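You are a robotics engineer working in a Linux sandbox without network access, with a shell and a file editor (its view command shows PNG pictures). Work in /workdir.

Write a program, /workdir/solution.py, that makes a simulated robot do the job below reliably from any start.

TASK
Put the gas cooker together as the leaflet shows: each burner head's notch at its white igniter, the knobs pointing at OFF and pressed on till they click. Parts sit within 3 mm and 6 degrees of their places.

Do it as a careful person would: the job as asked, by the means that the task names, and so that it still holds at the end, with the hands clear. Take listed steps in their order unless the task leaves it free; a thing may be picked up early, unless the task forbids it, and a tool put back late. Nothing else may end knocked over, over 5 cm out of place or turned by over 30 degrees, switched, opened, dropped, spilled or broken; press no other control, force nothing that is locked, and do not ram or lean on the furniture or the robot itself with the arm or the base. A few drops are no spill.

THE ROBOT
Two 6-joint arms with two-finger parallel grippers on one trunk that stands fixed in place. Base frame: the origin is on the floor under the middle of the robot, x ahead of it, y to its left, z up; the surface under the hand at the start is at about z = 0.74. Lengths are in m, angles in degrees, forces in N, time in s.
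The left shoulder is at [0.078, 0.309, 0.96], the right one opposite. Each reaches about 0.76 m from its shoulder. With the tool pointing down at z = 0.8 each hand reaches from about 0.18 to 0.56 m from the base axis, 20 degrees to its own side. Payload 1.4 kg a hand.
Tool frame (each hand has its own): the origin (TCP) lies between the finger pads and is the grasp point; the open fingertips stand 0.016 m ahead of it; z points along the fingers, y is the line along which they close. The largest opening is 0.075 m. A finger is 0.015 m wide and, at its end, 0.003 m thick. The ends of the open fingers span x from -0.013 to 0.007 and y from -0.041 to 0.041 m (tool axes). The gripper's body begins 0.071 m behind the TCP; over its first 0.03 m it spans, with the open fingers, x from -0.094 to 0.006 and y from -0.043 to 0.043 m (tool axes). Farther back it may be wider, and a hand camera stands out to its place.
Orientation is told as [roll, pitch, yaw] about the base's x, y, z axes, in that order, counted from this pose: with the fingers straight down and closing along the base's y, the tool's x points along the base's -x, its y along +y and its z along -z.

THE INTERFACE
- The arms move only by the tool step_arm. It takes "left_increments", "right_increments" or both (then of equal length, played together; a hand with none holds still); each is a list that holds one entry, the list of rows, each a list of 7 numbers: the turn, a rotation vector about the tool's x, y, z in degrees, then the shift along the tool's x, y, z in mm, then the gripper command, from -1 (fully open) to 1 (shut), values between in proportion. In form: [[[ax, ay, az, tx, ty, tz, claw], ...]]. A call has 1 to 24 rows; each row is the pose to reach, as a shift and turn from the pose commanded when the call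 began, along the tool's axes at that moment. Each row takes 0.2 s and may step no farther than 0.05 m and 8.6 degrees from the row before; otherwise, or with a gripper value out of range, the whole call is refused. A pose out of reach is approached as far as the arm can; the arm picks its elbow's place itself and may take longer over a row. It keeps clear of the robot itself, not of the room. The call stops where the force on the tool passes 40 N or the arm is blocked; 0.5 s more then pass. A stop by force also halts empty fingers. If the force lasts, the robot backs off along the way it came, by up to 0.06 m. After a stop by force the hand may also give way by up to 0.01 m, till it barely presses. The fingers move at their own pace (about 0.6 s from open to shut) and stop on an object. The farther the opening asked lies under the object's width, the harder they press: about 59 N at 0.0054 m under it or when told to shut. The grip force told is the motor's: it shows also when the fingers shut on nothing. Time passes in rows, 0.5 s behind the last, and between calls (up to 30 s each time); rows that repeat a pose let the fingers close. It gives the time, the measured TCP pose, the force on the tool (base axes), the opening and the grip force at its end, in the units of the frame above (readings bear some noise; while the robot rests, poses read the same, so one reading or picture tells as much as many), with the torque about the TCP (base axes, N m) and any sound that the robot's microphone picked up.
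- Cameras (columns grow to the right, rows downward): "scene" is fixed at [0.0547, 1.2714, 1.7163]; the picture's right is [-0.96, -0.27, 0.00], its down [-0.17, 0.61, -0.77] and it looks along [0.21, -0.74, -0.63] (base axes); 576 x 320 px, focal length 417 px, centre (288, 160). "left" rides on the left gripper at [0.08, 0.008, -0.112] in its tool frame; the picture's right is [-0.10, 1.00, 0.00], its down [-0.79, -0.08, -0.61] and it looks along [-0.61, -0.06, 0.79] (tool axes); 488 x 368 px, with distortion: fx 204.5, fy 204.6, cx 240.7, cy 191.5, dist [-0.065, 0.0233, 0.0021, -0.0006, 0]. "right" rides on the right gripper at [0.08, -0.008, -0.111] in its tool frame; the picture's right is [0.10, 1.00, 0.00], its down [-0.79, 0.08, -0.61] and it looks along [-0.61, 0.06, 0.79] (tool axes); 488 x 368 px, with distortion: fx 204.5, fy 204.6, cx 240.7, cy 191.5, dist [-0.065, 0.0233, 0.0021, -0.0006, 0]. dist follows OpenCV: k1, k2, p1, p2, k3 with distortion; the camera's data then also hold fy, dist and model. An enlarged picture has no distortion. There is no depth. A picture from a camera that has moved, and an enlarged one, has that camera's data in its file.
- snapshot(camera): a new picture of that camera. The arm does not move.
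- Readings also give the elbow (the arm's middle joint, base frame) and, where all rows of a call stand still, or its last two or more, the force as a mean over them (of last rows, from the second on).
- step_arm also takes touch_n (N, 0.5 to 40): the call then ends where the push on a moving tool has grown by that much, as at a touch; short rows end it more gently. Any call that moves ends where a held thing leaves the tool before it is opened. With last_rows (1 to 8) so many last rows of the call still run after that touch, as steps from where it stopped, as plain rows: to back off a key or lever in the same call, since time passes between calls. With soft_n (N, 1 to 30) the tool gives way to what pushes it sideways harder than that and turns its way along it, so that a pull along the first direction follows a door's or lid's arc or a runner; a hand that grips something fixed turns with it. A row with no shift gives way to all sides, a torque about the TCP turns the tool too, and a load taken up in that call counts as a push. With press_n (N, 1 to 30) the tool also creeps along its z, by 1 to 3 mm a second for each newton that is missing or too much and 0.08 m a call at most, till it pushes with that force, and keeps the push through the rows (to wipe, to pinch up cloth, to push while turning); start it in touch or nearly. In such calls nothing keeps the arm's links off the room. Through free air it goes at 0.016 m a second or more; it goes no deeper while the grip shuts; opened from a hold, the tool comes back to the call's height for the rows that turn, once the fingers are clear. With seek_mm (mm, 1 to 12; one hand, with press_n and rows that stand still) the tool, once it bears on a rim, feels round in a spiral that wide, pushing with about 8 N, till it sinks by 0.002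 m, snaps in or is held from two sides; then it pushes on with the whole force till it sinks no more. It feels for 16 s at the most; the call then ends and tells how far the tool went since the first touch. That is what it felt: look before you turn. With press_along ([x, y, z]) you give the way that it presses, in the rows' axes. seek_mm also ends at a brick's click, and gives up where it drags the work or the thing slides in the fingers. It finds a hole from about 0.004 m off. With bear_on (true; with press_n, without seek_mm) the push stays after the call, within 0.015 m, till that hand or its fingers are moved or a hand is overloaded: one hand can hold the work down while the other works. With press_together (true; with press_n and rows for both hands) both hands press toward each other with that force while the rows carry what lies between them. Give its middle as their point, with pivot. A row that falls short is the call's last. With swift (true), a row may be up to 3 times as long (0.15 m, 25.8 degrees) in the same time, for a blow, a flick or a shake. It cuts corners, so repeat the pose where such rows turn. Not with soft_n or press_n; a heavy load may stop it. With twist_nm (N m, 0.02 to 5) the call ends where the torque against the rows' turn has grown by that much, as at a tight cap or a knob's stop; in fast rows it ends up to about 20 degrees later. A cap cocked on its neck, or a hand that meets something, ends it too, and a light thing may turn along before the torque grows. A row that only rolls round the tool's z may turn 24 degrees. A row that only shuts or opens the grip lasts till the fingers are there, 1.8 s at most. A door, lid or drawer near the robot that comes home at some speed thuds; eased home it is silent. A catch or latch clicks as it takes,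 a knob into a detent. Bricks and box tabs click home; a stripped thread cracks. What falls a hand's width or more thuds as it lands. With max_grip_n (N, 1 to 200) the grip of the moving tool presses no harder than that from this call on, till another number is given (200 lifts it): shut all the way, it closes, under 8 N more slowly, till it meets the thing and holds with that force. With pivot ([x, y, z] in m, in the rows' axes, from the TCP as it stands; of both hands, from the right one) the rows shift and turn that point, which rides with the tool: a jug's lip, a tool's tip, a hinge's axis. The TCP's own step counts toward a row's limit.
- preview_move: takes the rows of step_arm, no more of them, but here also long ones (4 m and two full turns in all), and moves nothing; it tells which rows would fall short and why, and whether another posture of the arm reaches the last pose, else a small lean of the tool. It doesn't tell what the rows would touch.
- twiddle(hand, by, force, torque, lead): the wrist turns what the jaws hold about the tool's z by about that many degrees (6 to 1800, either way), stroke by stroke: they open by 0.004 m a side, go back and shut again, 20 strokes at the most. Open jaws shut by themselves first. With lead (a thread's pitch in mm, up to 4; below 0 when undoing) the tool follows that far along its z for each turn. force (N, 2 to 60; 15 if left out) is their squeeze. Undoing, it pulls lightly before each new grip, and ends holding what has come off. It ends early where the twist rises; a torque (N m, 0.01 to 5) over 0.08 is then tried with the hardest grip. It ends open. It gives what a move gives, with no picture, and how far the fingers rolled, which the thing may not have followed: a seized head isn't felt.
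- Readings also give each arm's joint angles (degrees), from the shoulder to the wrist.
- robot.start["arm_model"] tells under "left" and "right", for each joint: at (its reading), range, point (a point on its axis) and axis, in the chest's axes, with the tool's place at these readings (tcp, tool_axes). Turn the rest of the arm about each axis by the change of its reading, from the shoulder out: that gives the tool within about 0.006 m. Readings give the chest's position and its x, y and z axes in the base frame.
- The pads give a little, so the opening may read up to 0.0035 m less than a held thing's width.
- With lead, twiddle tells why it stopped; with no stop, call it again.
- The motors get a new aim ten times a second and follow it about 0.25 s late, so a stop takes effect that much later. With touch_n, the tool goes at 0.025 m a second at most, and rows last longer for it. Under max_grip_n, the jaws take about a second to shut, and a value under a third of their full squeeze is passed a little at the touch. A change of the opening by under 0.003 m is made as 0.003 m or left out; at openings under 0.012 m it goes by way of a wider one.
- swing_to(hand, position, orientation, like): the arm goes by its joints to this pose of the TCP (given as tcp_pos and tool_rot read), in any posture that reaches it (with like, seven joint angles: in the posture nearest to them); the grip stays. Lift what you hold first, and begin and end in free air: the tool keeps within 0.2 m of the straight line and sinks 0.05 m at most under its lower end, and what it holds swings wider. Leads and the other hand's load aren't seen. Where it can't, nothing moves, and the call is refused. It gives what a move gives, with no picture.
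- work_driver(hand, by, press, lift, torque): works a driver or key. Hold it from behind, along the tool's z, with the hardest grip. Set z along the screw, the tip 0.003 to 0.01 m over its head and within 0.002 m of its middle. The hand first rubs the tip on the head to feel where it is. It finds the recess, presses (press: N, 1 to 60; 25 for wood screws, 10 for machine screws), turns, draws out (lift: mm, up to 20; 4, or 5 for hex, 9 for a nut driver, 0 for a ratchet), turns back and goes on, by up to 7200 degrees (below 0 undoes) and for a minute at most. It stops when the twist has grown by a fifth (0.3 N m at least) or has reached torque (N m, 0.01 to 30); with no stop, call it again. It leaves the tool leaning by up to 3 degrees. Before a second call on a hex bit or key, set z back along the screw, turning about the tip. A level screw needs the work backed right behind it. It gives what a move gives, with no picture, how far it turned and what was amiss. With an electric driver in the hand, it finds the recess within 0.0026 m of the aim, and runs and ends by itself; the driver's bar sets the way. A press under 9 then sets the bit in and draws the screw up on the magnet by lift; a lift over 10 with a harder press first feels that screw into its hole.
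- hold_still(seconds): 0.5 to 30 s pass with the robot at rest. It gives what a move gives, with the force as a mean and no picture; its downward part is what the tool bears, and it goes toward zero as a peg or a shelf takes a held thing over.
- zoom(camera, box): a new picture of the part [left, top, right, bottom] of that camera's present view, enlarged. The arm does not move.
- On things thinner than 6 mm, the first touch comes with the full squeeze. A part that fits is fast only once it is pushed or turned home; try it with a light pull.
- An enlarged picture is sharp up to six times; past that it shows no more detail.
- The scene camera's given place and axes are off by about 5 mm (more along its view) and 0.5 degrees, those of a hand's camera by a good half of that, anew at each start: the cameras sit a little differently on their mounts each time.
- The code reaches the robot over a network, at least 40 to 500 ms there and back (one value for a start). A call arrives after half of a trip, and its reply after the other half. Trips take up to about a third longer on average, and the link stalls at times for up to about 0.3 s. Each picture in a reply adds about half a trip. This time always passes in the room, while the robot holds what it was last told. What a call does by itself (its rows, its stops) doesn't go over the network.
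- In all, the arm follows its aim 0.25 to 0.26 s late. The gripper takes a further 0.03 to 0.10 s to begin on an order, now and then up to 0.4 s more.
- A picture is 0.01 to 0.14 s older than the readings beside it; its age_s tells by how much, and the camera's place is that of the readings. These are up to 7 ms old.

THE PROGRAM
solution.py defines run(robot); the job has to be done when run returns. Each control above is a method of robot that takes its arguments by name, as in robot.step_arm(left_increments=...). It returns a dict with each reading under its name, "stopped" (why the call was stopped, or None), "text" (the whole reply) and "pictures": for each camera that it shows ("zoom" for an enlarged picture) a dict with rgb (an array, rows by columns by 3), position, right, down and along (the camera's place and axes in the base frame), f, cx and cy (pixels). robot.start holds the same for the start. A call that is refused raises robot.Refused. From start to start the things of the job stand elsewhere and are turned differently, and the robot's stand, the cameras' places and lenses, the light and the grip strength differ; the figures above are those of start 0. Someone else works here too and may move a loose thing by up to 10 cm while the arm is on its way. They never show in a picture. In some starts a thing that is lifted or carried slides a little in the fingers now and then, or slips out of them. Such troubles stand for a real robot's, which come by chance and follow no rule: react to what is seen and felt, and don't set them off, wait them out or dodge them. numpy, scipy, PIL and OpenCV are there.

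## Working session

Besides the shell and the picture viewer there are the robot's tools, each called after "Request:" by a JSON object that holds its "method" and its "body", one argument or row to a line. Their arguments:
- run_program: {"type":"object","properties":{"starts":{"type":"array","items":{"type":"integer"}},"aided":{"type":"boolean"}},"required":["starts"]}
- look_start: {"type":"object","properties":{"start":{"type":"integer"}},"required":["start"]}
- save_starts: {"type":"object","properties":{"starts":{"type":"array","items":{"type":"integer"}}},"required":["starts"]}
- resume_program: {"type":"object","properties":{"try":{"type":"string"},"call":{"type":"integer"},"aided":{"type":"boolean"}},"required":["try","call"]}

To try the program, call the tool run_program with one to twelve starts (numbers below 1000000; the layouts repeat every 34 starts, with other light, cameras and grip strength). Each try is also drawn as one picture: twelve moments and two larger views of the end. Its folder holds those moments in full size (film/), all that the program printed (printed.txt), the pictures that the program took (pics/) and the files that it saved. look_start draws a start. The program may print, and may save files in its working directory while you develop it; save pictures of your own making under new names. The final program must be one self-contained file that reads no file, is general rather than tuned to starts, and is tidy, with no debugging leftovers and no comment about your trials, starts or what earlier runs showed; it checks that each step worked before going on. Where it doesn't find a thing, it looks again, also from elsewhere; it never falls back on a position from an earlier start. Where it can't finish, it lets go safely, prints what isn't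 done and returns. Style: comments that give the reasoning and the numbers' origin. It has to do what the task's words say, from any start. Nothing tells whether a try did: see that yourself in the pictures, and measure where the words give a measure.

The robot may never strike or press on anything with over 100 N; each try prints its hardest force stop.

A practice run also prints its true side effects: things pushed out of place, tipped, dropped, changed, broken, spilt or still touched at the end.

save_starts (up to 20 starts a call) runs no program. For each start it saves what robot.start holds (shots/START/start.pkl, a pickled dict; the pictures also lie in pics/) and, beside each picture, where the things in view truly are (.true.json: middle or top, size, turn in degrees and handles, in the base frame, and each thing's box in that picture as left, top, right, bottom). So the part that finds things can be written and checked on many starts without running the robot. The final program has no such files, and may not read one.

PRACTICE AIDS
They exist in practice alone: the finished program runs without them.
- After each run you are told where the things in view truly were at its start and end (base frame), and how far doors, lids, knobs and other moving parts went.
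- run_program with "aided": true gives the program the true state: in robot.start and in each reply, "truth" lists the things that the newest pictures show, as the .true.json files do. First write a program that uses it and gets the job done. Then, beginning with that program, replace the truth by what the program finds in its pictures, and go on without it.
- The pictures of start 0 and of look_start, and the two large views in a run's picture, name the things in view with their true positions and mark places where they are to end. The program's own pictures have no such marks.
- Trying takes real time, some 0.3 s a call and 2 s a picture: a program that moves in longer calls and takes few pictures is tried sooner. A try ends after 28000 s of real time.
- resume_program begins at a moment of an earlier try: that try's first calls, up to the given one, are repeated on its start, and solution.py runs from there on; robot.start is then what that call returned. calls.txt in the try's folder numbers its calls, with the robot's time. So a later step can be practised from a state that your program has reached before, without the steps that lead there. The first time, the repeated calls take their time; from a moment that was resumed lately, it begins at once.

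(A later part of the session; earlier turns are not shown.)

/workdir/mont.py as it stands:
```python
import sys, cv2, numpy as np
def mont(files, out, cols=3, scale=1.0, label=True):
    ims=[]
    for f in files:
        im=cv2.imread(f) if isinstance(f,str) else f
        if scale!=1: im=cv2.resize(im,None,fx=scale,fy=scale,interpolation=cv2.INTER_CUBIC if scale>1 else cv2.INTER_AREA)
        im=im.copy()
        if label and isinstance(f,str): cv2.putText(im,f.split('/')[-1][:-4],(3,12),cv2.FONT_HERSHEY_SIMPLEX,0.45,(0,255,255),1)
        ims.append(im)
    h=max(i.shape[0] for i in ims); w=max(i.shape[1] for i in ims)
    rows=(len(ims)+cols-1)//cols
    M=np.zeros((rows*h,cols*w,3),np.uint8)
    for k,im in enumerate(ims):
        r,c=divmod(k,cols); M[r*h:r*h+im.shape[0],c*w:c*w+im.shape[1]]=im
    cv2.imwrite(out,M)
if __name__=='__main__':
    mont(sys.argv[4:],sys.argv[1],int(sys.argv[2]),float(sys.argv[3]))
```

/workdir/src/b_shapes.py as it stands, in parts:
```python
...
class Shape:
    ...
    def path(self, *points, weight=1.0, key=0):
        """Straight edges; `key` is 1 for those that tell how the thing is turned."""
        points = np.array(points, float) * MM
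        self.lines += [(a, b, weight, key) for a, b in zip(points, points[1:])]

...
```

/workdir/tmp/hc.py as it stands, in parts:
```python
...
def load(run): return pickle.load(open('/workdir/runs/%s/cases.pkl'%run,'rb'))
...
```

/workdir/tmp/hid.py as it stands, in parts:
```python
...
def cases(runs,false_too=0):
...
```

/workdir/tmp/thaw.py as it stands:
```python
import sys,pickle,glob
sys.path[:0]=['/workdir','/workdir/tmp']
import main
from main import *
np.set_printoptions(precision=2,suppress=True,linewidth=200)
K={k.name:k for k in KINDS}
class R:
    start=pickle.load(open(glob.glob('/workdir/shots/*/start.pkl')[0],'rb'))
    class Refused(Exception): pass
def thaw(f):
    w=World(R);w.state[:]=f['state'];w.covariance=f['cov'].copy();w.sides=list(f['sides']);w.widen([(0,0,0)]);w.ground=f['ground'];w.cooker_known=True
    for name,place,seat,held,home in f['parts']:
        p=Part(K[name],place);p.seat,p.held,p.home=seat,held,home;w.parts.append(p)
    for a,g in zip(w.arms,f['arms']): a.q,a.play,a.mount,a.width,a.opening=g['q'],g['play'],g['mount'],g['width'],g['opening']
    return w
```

View /workdir/runs/035_start132/film/05_328s.png

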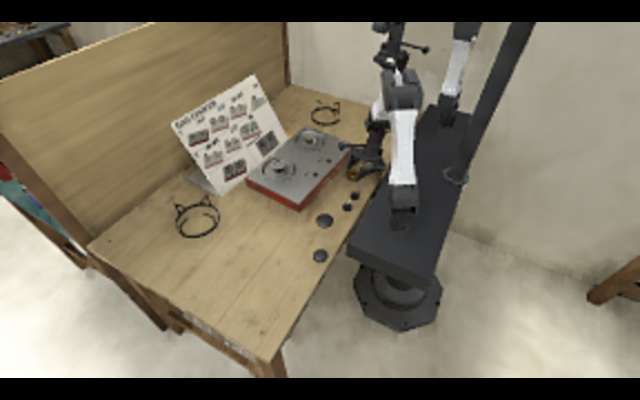

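View /workdir/runs/035_start132/film.png

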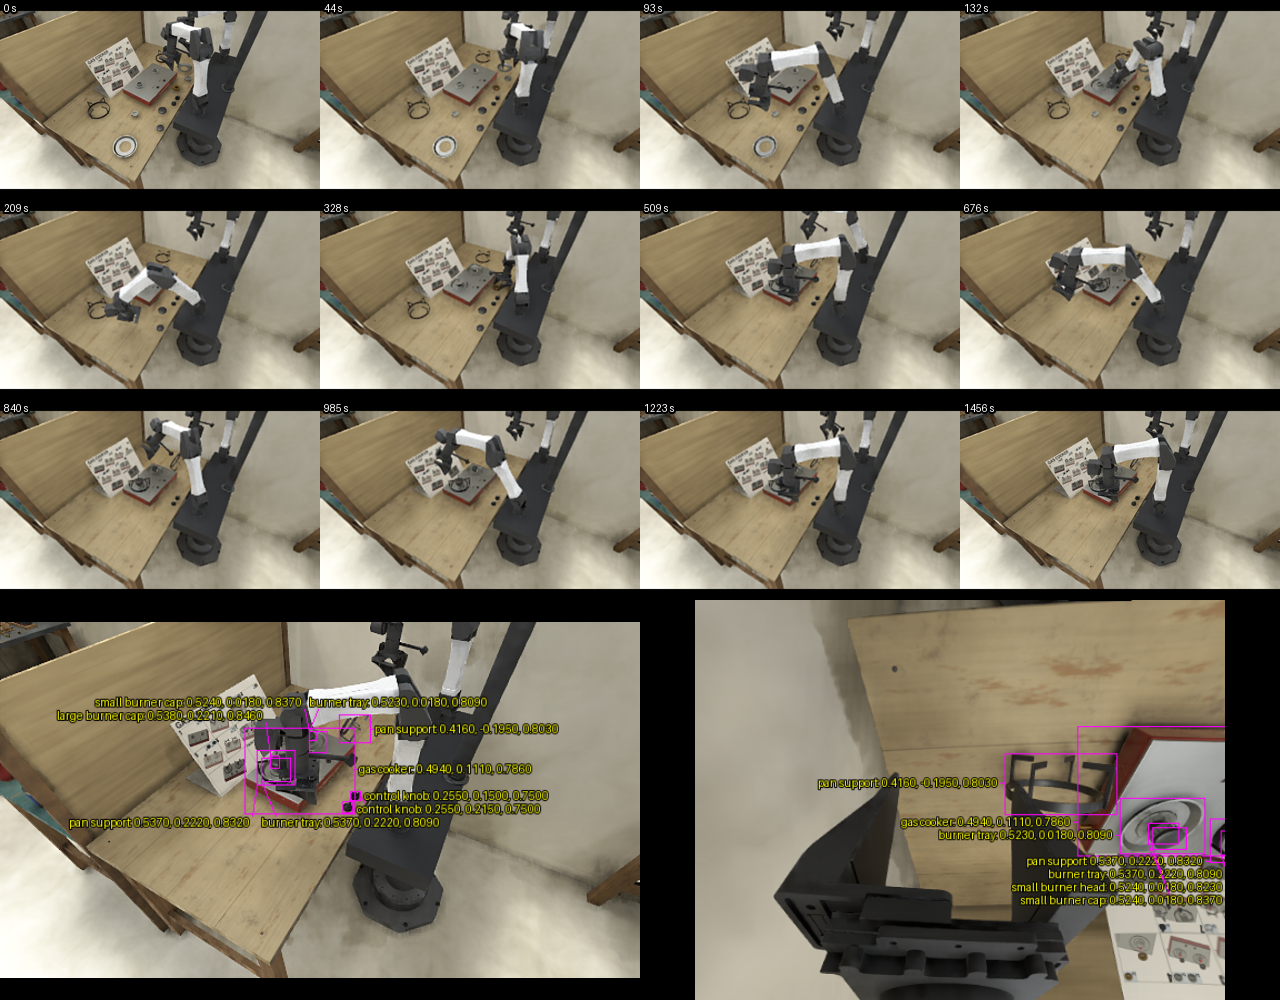

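```bash
cd /workdir; grep -n -A12 "^pan support right" runs/035_start132/out.txt | cut -c1-260 | head -30; cat src/b_shapes.py | sed -n 150,289p
```

```text
239:pan support right cost 0.4 lean 24 span 3 swing 0 from [0.597, -0.275, 0.74] tilt 0  t=460
240-     300_see_part pan support q0.74 k0.71 [1.0 -4.8 -0.7|-0.0 -0.1 -0.6]
241-     301_see_part pan support q0.74 k0.67 [-1.2 0.3 0.1|-0.2 -0.0 -0.1]
242-   at [-0.7 -1.1 -0.3|0.1 -0.2 0.3]
243-    lag [ 0.   -2.44 -0.67 -0.71  0.26  0.11] q [ 7.8 45.1 81.  34.2 12.8 33.3] ["right joints allow a turn about the tool's z of: [80.0, -150.0]"]
244-     302_see_load pan support q0.71 k0.66 [0.9 -1.5 0.6|-0.1 -0.1 -0.3]
245-   held [0.2 -0.1 -0.2|-0.1 0.1 0.0] width 3.6
246-    !! 480.8 stopped in row 12 (right hand): the held thing left the tool; the commanded pose is now the measured one ["right joints allow a turn about the tool's z of: [100.0, -140.0]", 'stopped in row 12 (right hand): the held thing left the tool; the co
247-Trying anew, as a move ended early: stopped in row 12 (right hand): the held thing left the tool; the commanded pose is now the measured one.
248-   release pan support [0.589, -0.149, 0.904] tilt 1 lean 24
249-  tile right [ 0.59 -0.15  0.74] pan_support:0.20@0.67,-0.18,0.74 pan_support:0.16@0.57,-0.08,0.83 pan_support:0.14@0.69,-0.25,0.74 3 cpu 9 TRUE []
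250-    id pan support [ 0.67 -0.18  0.74] 313 pan_support:0.22/0.09/t50 312 pan_support:0.22/0.04/t39 311 pan_support:0.21/0.03/t49 -> None
251-    id pan support [ 0.57 -0.08  0.83] 326 pan_support:0.27/0.15/t51 331 pan_support:0.20/0.06/t59 327 pan_support:0.14/0.12/t47 -> None
    s.tube(11, 0, 3, (x, y), weight=0)
    s.tube(2.8, 3, 12.5, (x, y))
    s.path((x, y + 22, 0), (x + 4.45, y + 33, 0), (x - 4.45, y + 33, 0), (x, y + 22, 0), weight=mark_weight)
    return s


def tray_shape():
    s = Shape()
    for radius, z, weight in ((68, 14, 1), (63.4, 14, 1), (54.5, 3, 1), (34.6, 3, 1), (34.6, 0, 0.5)):
        s.arc(radius, z, weight=weight)
    s.tube(54.5, 0, 3, bore=34.6, weight=0)
    for bore, radius, low, high in ((57, 59.5, 3, 6), (60.2, 62.5, 7, 10), (63.4, 66.5, 11.5, 14)):
        s.tube(radius, low, high, bore=bore, weight=0)  # the sloping wall, in steps
    return s


def head_shape(radius, mouth, notch, spigot):
    """The notch is at -y."""
    s = Shape()
    gap = math.asin(notch / radius)
    rim, back = -radius * math.cos(gap), 4.4 - radius
    s.arc(radius, 26, gap=gap)
    s.arc(radius, 13, gap=gap, weight=0.5)
    s.arc(mouth, 26)
    s.arc(mouth - 1.2, 24.8)
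    s.arc(mouth - 1.2, 19, weight=0.5)
    for z in (13, 26):
        s.path((-notch, rim, z), (-notch, back, z), (notch, back, z), (notch, rim, z), weight=2, key=1)
    s.tube(radius, 13, 26, bore=mouth)
    s.tube(mouth, 13, 24.8, bore=mouth - 1.2, weight=0)
    s.tube(mouth, 13, 19, weight=0)
    s.spigot(spigot, 13)
    s.arc(radius - 0.9, 12, gap=gap, under=True)
    return s


def ring_shape():
    s = Shape()
    for radius, z, weight in ((29, 15, 1), (29, 6, 0.5), (13.1, 15, 1), (11.9, 13.8, 1), (11.9, 0, 0.3)):
        s.arc(radius, z, weight=weight)
    s.tube(29, 6, 15, bore=13.1)
    s.tube(16, 0, 13.8, bore=11.9, weight=0)
    s.spigot(17.5, 6, bore=11.9)
    return s


def cap_shape(radius, spigot):
    s = Shape()
    s.arc(radius, 12)
    s.arc(radius, 6)
    s.tube(radius, 6, 12)
    s.tube(radius / 2, 6, 14, weight=0)                 # the dome
    s.spigot(spigot, 6)
    return s


def support_shape():
    """The four arms lie along x and y."""
    s = Shape()
    for radius in (73, 69.6):
        s.arc(radius, 0)
        s.arc(radius, 12)
    s.tube(73, 0, 12, bore=69.6, weight=0)
    profile = (78, 0), (78, 59), (37.4, 59), (37.4, 50.5), (71.6, 50.5), (71.6, 12)
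    for yaw in np.arange(4) * 90 * DEG:
        s.box((71.6, -1.55, 0), (78, 1.55, 59), yaw)
        s.box((37.4, -1.55, 50.5), (78, 1.55, 59), yaw)
        for y in (-1.55, 1.55):
            s.path(*[turn_z(yaw) @ (x, y, z) for x, z in profile], key=1)
    return s


def knob_shape():
    """The white line is at +y."""
    s = Shape()
    s.arc(16.88, 8.94)
    s.arc(17.87, 0)
    s.arc(3, 0, weight=2, under=True)
    s.tube(16.88, 0, 8.94, weight=0)
    s.handle(5.65, 16.5, 8.94, 20.7, 2.35)
    s.path(*[(x, y, 21.05) for x, y in ((-1.06, 3.9), (-1.06, 16.45), (1.06, 16.45), (1.06, 3.9), (-1.06, 3.9))],
           weight=2, key=1)
    return s


# A finger in the tool's frame: x, z and how thick it is there.  The first row is the corner of
# its tip on the camera's side, which is the lowest point of a hand that leans.
FINGER = np.array([(6.5, 16, 3.1), (-6, 16, 3.1), (-26, -11.5, 7.8), (7, -11.5, 7.8),
                   (8.3, -54, 24.4), (-58, -54, 24.4), (-92, -71, 30), (8.3, -71, 30)])
# By touch, its back is fuller than it looks.
FINGER_BACK = np.array([(-33, -16, 9), (-50, -28, 13), (-73, -38, 17), (-92, -54, 24), (-92, -71, 30)])
TIP = np.array([FINGER[0, 0], 0, FINGER[0, 1]]) * MM


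def finger_edges(width):
    """The outlines of the fingers that their own camera sees."""
    s = Shape()
    half = width / MM / 2
    for side in (-1, 1):
        for edge in (((6.6, 3.1, 15.8), (7, 7.8, -11.5), (8.3, 24.4, -54)),
                     ((6.5, 0.2, 16), (-6, 0, 15.3), (-38.4, 0.7, -28.5))):
            s.path(*[(x, side * (half + y), z) for x, y, z in edge])
    return s


def hand_shape(width):
    """What of the hand hides things from its own camera."""
    s = Shape()
    half = width / MM / 2
    for side in (-1, 1):
        for rows in (FINGER[:4], FINGER[2:6], FINGER[4:]):
            s.solid([(x, side * (half + y), z) for x, z, thick in rows for y in (0, thick)])
    s.box((-95, -70, -110), (8, 70, -68))
    return s


@lru_cache(maxsize=32)
def hand_solids(width):
    """The fingers and the gripper's body, as the corners of other things meet them."""
    s = Shape()
    for side in (-1, 1):
        for rows in (FINGER[:4], np.vstack([FINGER[[2, 3, 4, 7]], FINGER_BACK])):
            s.solid([(x, side * (width / MM / 2 + y), z) for x, z, thick in rows for y in (0, thick)])
    s.box((-94, -43, -101), (6, 43, -71))
    return s


def hand_points(width):
    """Points all over the fingers, the gripper's body and the camera, to keep clear of things."""
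    corners = np.vstack([FINGER[[7, 4, 3, 0, 1]], FINGER_BACK])
    rim = [a + t * (b - a) for a, b in zip(corners, corners[1:]) for t in np.arange(4) / 4]
    points = [(x, side * (width / MM / 2 + y), z) for x, z, thick in rim for y in (0, thick) for side in (-1, 1)]
    points += [(x, y, z) for x in (-94, -44, 6) for y in (-43, 0, 43) for z in (-71, -101)]
    points += [turn_z(a) @ (r, 0, z) - (44, 0, 0) for r, z in ((43, -120), (43, -140), (31, -170), (31, -205))
               for a in np.arange(8) * 45 * DEG]
    points += [(x, y, z) for x, z in ((91, -105), (103, -123), (84, -141), (69, -122)) for y in (-23, 0, 23)]
    points += [(x, 0, -118) for x in (20, 35, 50)]
    return np.array(points) * MM
```

```bash
cd /workdir; grep -n "large head\|large_head" runs/035_start130/out.txt | cut -c1-230 | head -32; python mont.py tmp/m.png 3 1 runs/035_start130/ov/223_* runs/035_start130/ov/244_* runs/035_start130/ov/280_* runs/035_start127/ov/198_* runs/035_start127/ov/230_*; cat tmp/hc.py; ls runs/*/cases.pkl | wc -l
```

```text
62:large head left cost 0.6 lean 24 span 57 swing 0 from [0.346, -0.028, 0.74] tilt 0  t=160
63:     153_see_part large head q0.85 k0.89 [-5.3 5.8 2.6|0.8 0.7 0.1]
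64:     154_see_part large head q0.86 k0.90 [0.8 -2.5 2.9|0.8 0.8 0.2]
66:     155_see_load large head q0.85 k0.84 [-0.9 0.9 -0.0|0.8 0.6 -0.3]
70:   release large head [0.355, -0.031, 0.879] tilt 0 lean 23
71:  tile right [ 0.36 -0.03  0.74] large_head:0.50@0.40,-0.05,0.74 1 cpu 5 TRUE []
72:    id large head [ 0.4  -0.05  0.74] 180 large_head:0.71/0.44/t180 177 large_cap:0.67/0.00/t0 176 flame_ring:0.47/0.00/t0 -> large head [0.396, -0.051, 0.754] tilt 180
73:large head left cost 10.4 lean 34 span 57 swing 0 from [0.396, -0.051, 0.767] tilt 180 ASIDE t=190
74:     190_see_part large head q0.79 k0.78 [1.9 -1.8 -3.4|0.7 -0.5 0.6]
75:     191_see_part large head q0.82 k0.70 [-0.4 0.3 -0.0|-0.3 -0.2 -0.1]
77:     192_see_load large head q0.78 k0.60 [1.8 -0.4 -0.1|0.7 -0.7 0.4]
79:     193_see_load large head q0.70 k0.86 [0.1 -0.0 -0.4|-0.0 -0.3 -0.2]
80:   release large head [0.351, 0.075, 0.77] tilt 89 lean 56
81:  tile left [0.36 0.07 0.74] large_head:0.20@0.39,0.06,0.74 large_head:0.18@0.36,0.08,0.74 2 cpu 6 TRUE []
82:    id large head [0.39 0.06 0.74] 223 large_head:0.71/0.05/t90 217 knob:0.24/0.65/t0 220 large_head:0.21/0.00/t113 -> None
83:    id large head [0.36 0.08 0.74] 244 large_head:0.71/0.12/t90 251 large_head:0.25/0.37/t153 242 knob:0.22/0.25/t0 -> None
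84:  tile left [0.28 0.03 0.74] large_head:0.21@0.37,0.07,0.74 large_head:0.15@0.18,-0.02,0.74 large_head:0.13@0.41,0.08,0.74 3 cpu 5 TRUE []
85:    id large head [0.37 0.07 0.74] 280 large_head:0.75/0.13/t89 281 large_head:0.74/0.13/t89 274 large_cap:0.24/0.00/t0 -> None
86:    id large head [ 0.18 -0.02  0.74] 302 large_head:0.70/0.68/t88 303 large_head:0.53/0.80/t92 305 large_head:0.24/0.53/t46 -> None
87:    id large head [0.41 0.08 0.74] 334 large_head:0.19/0.49/t155 326 knob:0.19/0.33/t0 327 large_head:0.18/0.21/t139 -> None
88:  tile left [0.48 0.03 0.8 ] large_head:0.16@0.38,0.07,0.74 1 cpu 9 TRUE []
89:    id large head [0.38 0.07 0.74] 363 large_head:0.34/0.32/t91 369 large_head:0.29/0.59/t88 359 small_cap:0.21/0.00/t0 -> None
90:  tile left [0.28 0.31 0.74] large_head:0.16@0.32,0.33,0.74 large_head:0.14@0.30,0.38,0.74 2 cpu 5 TRUE []
91:    id large head [0.32 0.33 0.74] 391 flame_ring:0.45/0.00/t0 392 large_cap:0.35/0.00/t0 401 large_head:0.19/0.13/t86 -> None
92:    id large head [0.3  0.38 0.74] 429 large_head:0.17/0.12/t23 425 large_head:0.17/0.20/t1 421 large_head:0.17/0.18/t111 -> None
93:  tile left [0.48 0.31 0.8 ] large_head:0.16@0.57,0.38,0.74 large_head:0.15@0.46,0.34,0.74 large_head:0.15@0.43,0.32,0.83 large_head:0.14@0.42,0.31,0.81 5 cpu 7 TRUE []
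94:    id large head [0.57 0.38 0.74] 455 large_head:0.39/0.67/t90 457 large_head:0.32/0.06/t89 454 large_head:0.26/0.36/t47 -> None
95:    id large head [0.46 0.34 0.74] 479 large_head:0.96/0.81/t85 484 large_head:0.69/0.00/t134 478 knob:0.60/0.07/t0 -> None
96:    id large head [0.43 0.32 0.83] 505 large_head:0.68/0.76/t85 507 large_head:0.46/0.79/t95 506 large_head:0.20/0.36/t74 -> None
97:    id large head [0.42 0.31 0.81] 531 large_head:0.33/0.75/t82 533 large_head:0.23/0.29/t92 529 large_head:0.21/0.10/t88 -> None
98:    id large head [0.44 0.33 0.81] 555 large_head:0.67/0.66/t85 560 large_head:0.47/0.69/t95 554 large_head:0.18/0.18/t70 -> None
99:  tile left [0.68 0.03 0.74] large_head:0.52@0.67,0.12,0.83 large_head:0.48@0.67,0.07,0.83 large_head:0.46@0.67,0.03,0.83 large_head:0.35@0.53,0.09,0.83 24 cpu 8 TRUE []
"""replay hunt cases offline:  python tmp/hc.py RUN [cand|id] [n...]"""
import sys,time
from thaw import *
import kh
def load(run): return pickle.load(open('/workdir/runs/%s/cases.pkl'%run,'rb'))
def setup(c):
    w=thaw(c['world']);arm=[a for a in w.arms if a.name==c['arm']][0]
    arm.picture=lambda *a,**k: kh.V(c['pic'])
    return w,arm,Eyes(None,w)
if __name__=='__main__':
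    run=sys.argv[1];what=sys.argv[2];ns=list(map(int,sys.argv[3:]));ims=[]
    for c in load(run):
        if c['what']!=what or (ns and c['n'] not in ns): continue
        w,arm,e=setup(c);t0=time.time()
        if what=='cand':
            r=e.candidates(arm,*c['args'])
            print(c['n'],' '.join('%s:%.2f@%.2f,%.2f,%.2f/t%.0f'%(x[1].name.replace(' ','_'),x[0],*x[2],tilt_of(x[3][0])/DEG) for x in r[:5]),len(r),'%.0fs'%(time.time()-t0))
        else:
            res=[];_l=main.locate
            def loc(view,kind,*a,**k):
                s=_l(view,kind,*a,**k);res.append((kind,s,view,a[2]));return s
            main.locate=loc;m=len(w.parts);g,where,poses=c['args']
            e.identify(arm,K[g],where,poses);main.locate=_l
            res.sort(key=lambda r:-r[1].quality)
            print(c['n'],g,where,' '.join('%s:%.2f/%.2f/t%.0f/L%.0f/s%.2f'%(k.name.replace(' ','_'),s.quality,s.keyed,tilt_of(arm.eye@s.place)/DEG,s.length,s.weakest) for k,s,*_ in res[:4]),'->',[(p.kind.name,p.place[:3,3].round(3).tolist(),round(tilt_of(p.place)/DEG)) for p in w.parts[m:]])
            k,s,v,bl=[r for r in res if r[0] is K[g]][0];ims.append(kh.ov(v,k.members,s.place,bl,'%d %s %.2f'%(c['n'],k.name,s.quality),1))
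    if ims:
        ims=ims[:12];ims+=[ims[0]*0]*(-len(ims)%3)
        cv2.imwrite('/workdir/tmp/m.png',np.vstack([np.hstack(ims[i:i+3]) for i in range(0,len(ims),3)]))
74
```

View /workdir/tmp/m.png

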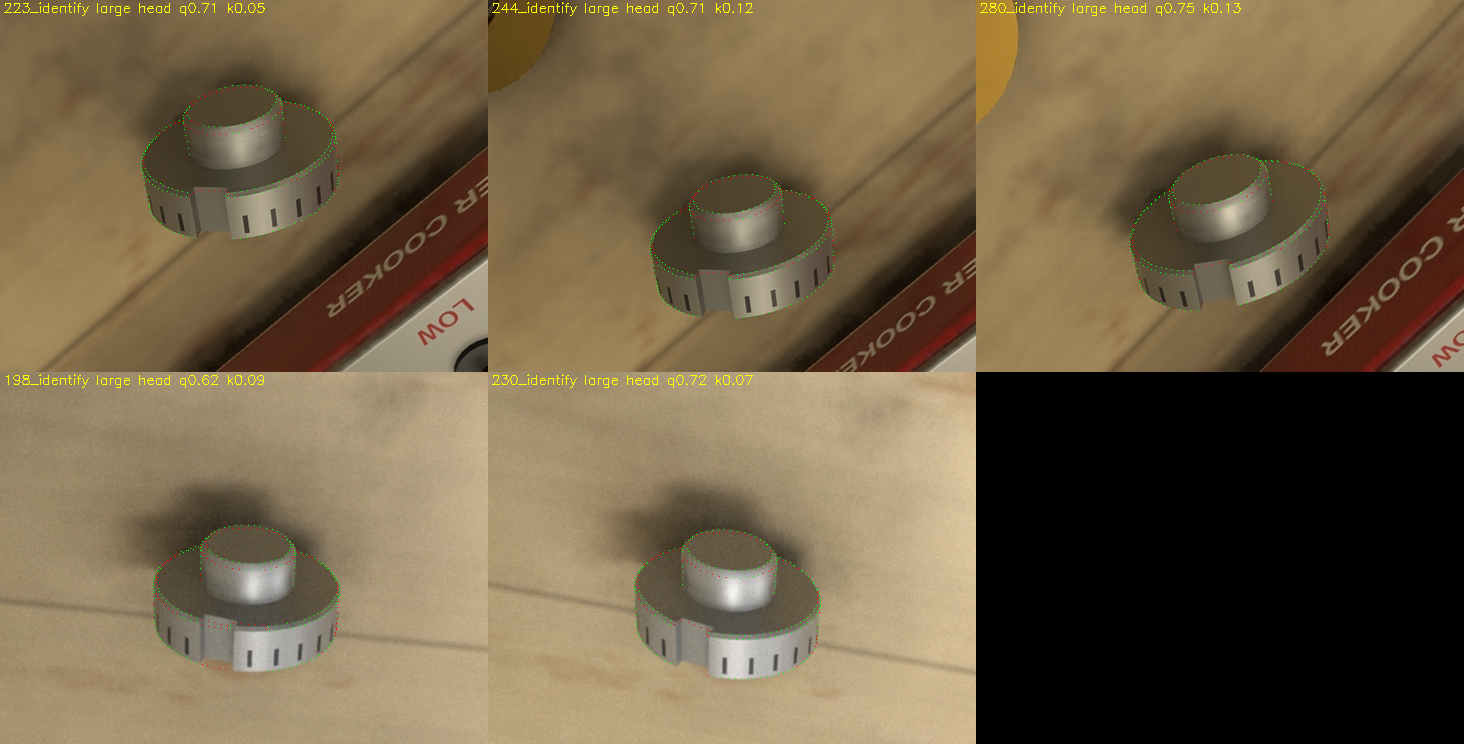

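```bash
cd /workdir; sed -n 1,150p src/b_shapes.py; cat tmp/thaw.py tmp/kh.py; export PYTHONPATH=$PYTHONPATH:tmp; python - <<'E'
import glob,pickle,sys
sys.path[:0]=['tmp','.']
from thaw import *
for f in sorted(glob.glob('runs/*/cases.pkl')):
    try: C=pickle.load(open(f,'rb'))
    except Exception as e: print(f,'ERR');continue
    I=[c for c in C if c['what']=='id']
    if I: print(f[5:-10],len(I),'T' if I[0]['truth'] else '',sorted({c['args'][0] for c in I}),end=' | ')
E
```

```text
# ---------------------------------------------------------------- shapes

class Shape:
    """Edges that show in a picture, and solids that hide edges and stand in the hand's way."""

    def __init__(self):
        self.arcs, self.lines, self.sides, self.fillets, self.tubes, self.hulls = [], [], [], [], [], []

    def arc(self, radius, z, centre=(0, 0), gap=0.0, weight=1.0, under=False):
        """A level circle, left open for `gap` to each side of its -y; one `under` a thing shows only from below."""
        self.arcs.append((np.array([*centre, z]) * MM, radius * MM, gap, weight, under))

    def path(self, *points, weight=1.0, key=0):
        """Straight edges; `key` is 1 for those that tell how the thing is turned."""
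        points = np.array(points, float) * MM
        self.lines += [(a, b, weight, key) for a, b in zip(points, points[1:])]

    def tube(self, radius, low, high, centre=(0, 0), bore=0.0, weight=1.0):
        """An upright cylinder; with a weight, its two side outlines count as edges."""
        self.tubes.append(np.array([*centre, bore, radius, low, high]) * MM)
        if weight:
            self.sides.append((np.array(centre) * MM, radius * MM, low * MM, high * MM, weight))

    def solid(self, corners):
        planes = ConvexHull(np.array(corners, float) * MM).equations
        self.hulls.append(np.unique(planes.round(7), axis=0))

    def box(self, low, high, yaw=0.0):
        self.solid([turn_z(yaw) @ (x, y, z) for x in (low[0], high[0])
                    for y in (low[1], high[1]) for z in (low[2], high[2])])

    def spigot(self, radius, high, bore=0.0):
        """The chamfered boss under a part.  Its face tells a part that lies upside down."""
        self.tube(radius, 1.5, high, bore=bore, weight=0.5)
        self.arc(radius, 1.5, weight=0.5)
        self.arc(radius - 1.5, 0, weight=2, under=True)

    def handle(self, half_x, half_y, low, high, radius):
        """A bar with rounded edges.  It tells the turn only but for a half, so its key is 0.5."""
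        x, y, z = half_x - radius, half_y - radius, high - radius
        corners = np.array([(x, y, z), (-x, y, z), (-x, -y, z), (x, -y, z)])
        for a, b in zip(corners, np.roll(corners, 1, 0)):
            self.fillets += [(a * MM, b * MM, radius * MM, np.sign(a + b)),
                             (a * MM, np.r_[a[:2], low + radius] * MM, radius * MM, np.sign(a) * (1, 1, 0))]
        rims = [c + radius * np.sign(c) * axis for c in corners for axis in np.eye(3)]
        self.solid(rims + [(*rim[:2], low) for rim in rims])

    def sample(self, eye, step):
        """Rows of point (3), direction (3), weight and key, `step` apart along all edges."""
        def spread(length):
            n = max(1, round(length / step))
            return (np.arange(n) + 0.5) / n

        rows = [np.zeros((0, 8))]
        for centre, radius, gap, weight, under in self.arcs:
            if under and eye[2] > centre[2]:
                continue
            span = 2 * (math.pi - gap)
            a = gap - math.pi / 2 + span * spread(radius * span)
            c, s, o = np.cos(a), np.sin(a), 0 * a
            rows.append(np.column_stack([centre + radius * np.column_stack([c, s, o]), -s, c, o, o + weight, o]))
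        lines = list(self.lines)
        for centre, radius, low, high, weight in self.sides:
            dx, dy = eye[:2] - centre
            if math.hypot(dx, dy) > 1.1 * radius:
                for side in (-1, 1):
                    a = math.atan2(dy, dx) + side * math.acos(radius / math.hypot(dx, dy))
                    foot = np.array([centre[0] + radius * math.cos(a), centre[1] + radius * math.sin(a), low])
                    lines.append((foot, foot + (high - low) * UP, weight, 0))
        for a, b, radius, outward in self.fillets:      # a rounded edge shows where the line of sight grazes it
            side = np.cross(b - a, eye - a)
            side *= radius / np.linalg.norm(side)
            lines += [(a + s, b + s, 1.0, 0.5) for s in (side, -side) if (s * outward >= 0).all()]
        for a, b, weight, key in lines:
            length = np.linalg.norm(b - a)
            t = spread(length)[:, None]
            rows.append(np.hstack([a + t * (b - a), 0 * t + [*(b - a) / length, weight, key]]))
        return np.vstack(rows)

    @cached_property
    def edge_points(self):
        ends = [end for line in self.lines for end in line[:2]]
        return np.vstack([self.sample(UP, 6 * MM)[:, :3], *ends])

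    def hides(self, points, eye, grow):
        """Which points lie behind the solids, grown by `grow`, as seen from the eye."""
        ray = eye - points
        hidden = np.zeros(len(points), bool)
        rise = np.where(np.abs(ray[:, 2]) < 1e-9, 1e-9, ray[:, 2])
        run = (ray[:, :2] ** 2).sum(1) + 1e-12
        for x, y, bore, radius, low, high in self.tubes:
            a, b = (low - grow - points[:, 2]) / rise, (high + grow - points[:, 2]) / rise
            enter, leave = np.maximum(np.minimum(a, b), 0), np.minimum(np.maximum(a, b), 1)
            start = points[:, :2] - (x, y)
            nearest = np.clip(-(start * ray[:, :2]).sum(1) / run, enter, leave)
            r = np.linalg.norm(start + np.array([nearest, enter, leave])[..., None] * ray[:, :2], axis=2)
            hidden |= (leave > enter) & (r[0] < radius + grow) & (r[1:].max(0) > (bore - grow if bore else -1))
        for planes in self.hulls:
            rate = ray @ planes[:, :3].T
            rate[np.abs(rate) < 1e-12] = 1e-12
            t = (grow - points @ planes[:, :3].T - planes[:, 3]) / rate
            hidden |= np.where(rate < 0, t, 0).max(1, initial=0) < np.where(rate > 0, t, 1).min(1, initial=1)
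        return hidden

    def gaps(self, points):
        """A lower bound of each point's distance from the solids."""
        gap = np.full(len(points), 1.0)
        for x, y, bore, radius, low, high in self.tubes:
            r = np.hypot(points[:, 0] - x, points[:, 1] - y)
            across = np.maximum(r - radius, bore - r) if bore else r - radius
            gap = np.minimum(gap, np.maximum(across, np.maximum(points[:, 2] - high, low - points[:, 2])))
        for planes in self.hulls:
            gap = np.minimum(gap, (points @ planes[:, :3].T + planes[:, 3]).max(1))
        return gap


# All sizes below were measured in enlarged pictures of the things themselves.
# The cooker's frame: middle of the top sheet, +y from the knobs to the burners (toward OFF).
LARGE, SMALL = (-102.0, 39.5), (102.0, 39.5)            # the burners' axes
SPINDLES = (-46.0, -86.5), (46.0, -86.5)
HALF_X, HALF_Y = 196.2, 124.7


def cooker_shape():
    s = Shape()
    x, y = HALF_X, HALF_Y
    s.path((-x, -y, 0), (x, -y, 0), (x, y, 0), (-x, y, 0), (-x, -y, 0), weight=0.4)
    s.box((-x, -y, -62), (x, y, 0))
    s.box((x, 62, -30), (x + 31, 78, -14))              # the gas pipe
    for centre, cup, igniter in ((LARGE, 20, 28), (SMALL, 16, 22)):
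        mouth = cup - 3.6
        for radius, z, weight in ((34, 0, 0.5), (34, 4, 1), (32, 6, 1), (cup, 6, 0.5), (cup, 20, 1),
                                  (mouth, 20, 1), (mouth - 1.5, 18.5, 1)):
            s.arc(radius, z, centre, weight=weight)
        s.tube(34, 0, 4, centre)
        s.tube(32, 0, 6, centre, weight=0)
        s.tube(cup, 6, 20, centre, bore=mouth)
        s.tube(mouth, 0, 18.5, centre, bore=mouth - 1.5, weight=0)
        s.tube(2.25, 6, 28, (centre[0], centre[1] - igniter))
        s.tube(1.0, 28, 33, (centre[0], centre[1] - igniter), weight=0)
    for x, y in SPINDLES:
        add_dial(s, x, y)
    return s


def add_dial(s, x=0, y=0, mark_weight=1):
    """A spindle with its collar and the triangle that marks OFF."""
    for radius, z in ((11, 0), (11, 3), (1.8, 14.5)):
        s.arc(radius, z, (x, y))
    s.tube(11, 0, 3, (x, y), weight=0)
import sys,pickle,glob
sys.path[:0]=['/workdir','/workdir/tmp']
import main
from main import *
np.set_printoptions(precision=2,suppress=True,linewidth=200)
K={k.name:k for k in KINDS}
class R:
    start=pickle.load(open(glob.glob('/workdir/shots/*/start.pkl')[0],'rb'))
    class Refused(Exception): pass
def thaw(f):
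    w=World(R);w.state[:]=f['state'];w.covariance=f['cov'].copy();w.sides=list(f['sides']);w.widen([(0,0,0)]);w.ground=f['ground'];w.cooker_known=True
    for name,place,seat,held,home in f['parts']:
        p=Part(K[name],place);p.seat,p.held,p.home=seat,held,home;w.parts.append(p)
    for a,g in zip(w.arms,f['arms']): a.q,a.play,a.mount,a.width,a.opening=g['q'],g['play'],g['mount'],g['width'],g['opening']
    return w
import sys,pickle,os
sys.path[:0]=['/workdir','/workdir/tmp']
import main
from main import *
def fix(b):
    for s,*_ in b:
        if not hasattr(s,'fillets'): s.fillets=[]
    return b
def ov(view,members,T,bl,tag,k=2):
    im=cv2.resize(np.clip(view.raw[...,::-1]*1.0,0,255).astype(np.uint8),None,fx=k,fy=k,interpolation=cv2.INTER_CUBIC)
    im=(255*(im/255.)**.6).astype(np.uint8)
    rows=view.outline(members,T,bl,5);_,px,nm,_=view.across(rows,T);o,s=view.edges(px,nm,2)
    for p,oo,ss in zip(px,o,s): cv2.circle(im,(int((p[0]+.5)*k),int((p[1]+.5)*k)),1,(0,255,0) if ss>.25 and abs(oo)<1 else (0,0,255),-1)
    cv2.putText(im,tag,(3,14),0,.5,(0,255,255),1);return im
def V(p):
    v=View(p);v.raw=p['rgb'];return v
if __name__=='__main__':
    ims=[]
    for r,ns in (('023_start11',(270,271,272,281,287,290)),('023_start5',(322,365,369,376))):
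        L={l['n']:l for l in pickle.load(open('runs/%s/log.pkl'%r,'rb'))}
        for n in ns:
            l=L[n];v=V(l['pics'][0]);bl=fix(l['blockers'])
            s=locate(v,KNOB,l['place'],l['doubt'],bl,.004)
            d=between(l['place'],s.place);print(r,n,l['who'],'q%.2f k%.2f'%(s.quality,s.keyed),(d[:3]/MM).round(1),(d[3:]/DEG).round(1))
            if n in(270,290,322,369): ims.append(ov(v,KNOB.members,s.place,bl,str(n))[100:640,150:850])
    cv2.imwrite('tmp/m.png',np.vstack([np.hstack(ims[:2]),np.hstack(ims[2:4])]))
023_start11 8 T ['knob'] | 023_start13 1 T ['knob'] | 023_start25 1 T ['tray'] | 023_start29 5  ['large head'] | 023_start30 1 T ['pan support'] | 023_start5 5 T ['knob'] | 023_start7 3 T ['pan support', 'tray'] | 029_start1 16 T ['knob', 'large cap', 'tray'] | 029_start12 1 T ['flame ring'] | 029_start16 4 T ['flame ring', 'large cap', 'large head'] | 029_start2 5 T ['knob', 'large cap', 'tray'] | 029_start23 3 T ['knob', 'small cap', 'tray'] | 029_start24 4 T ['large head', 'small head', 'tray'] | 029_start3 135 T ['flame ring', 'large cap', 'large head', 'small head', 'tray'] | 029_start8 1 T ['tray'] | 029_start9 60 T ['knob', 'large cap', 'large head', 'small cap', 'tray'] | 031_start40 1  ['tray'] | 031_start57 83  ['knob', 'pan support'] | 031_start58 1  ['flame ring'] | 032_start55 1  ['tray'] | 032_start61 1  ['pan support'] | 032_start65 1  ['tray'] | 032_start76 86  ['large head'] | 032_start87 1  ['knob'] | 032_start88 1  ['small cap'] | 033_start110 3  ['large head'] | 033_start73 1  ['tray'] | 035_start113 1  ['knob'] | 035_start115 1  ['knob'] | 035_start125 1  ['tray'] | 035_start127 211  ['large head'] | 035_start130 218  ['large head', 'tray'] | 035_start131 1  ['knob'] | 035_start132 134  ['pan support'] | 035_start134 1  ['tray']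 | 035_start141 1  ['knob'] | 035_start144 1  ['large cap'] | 
```

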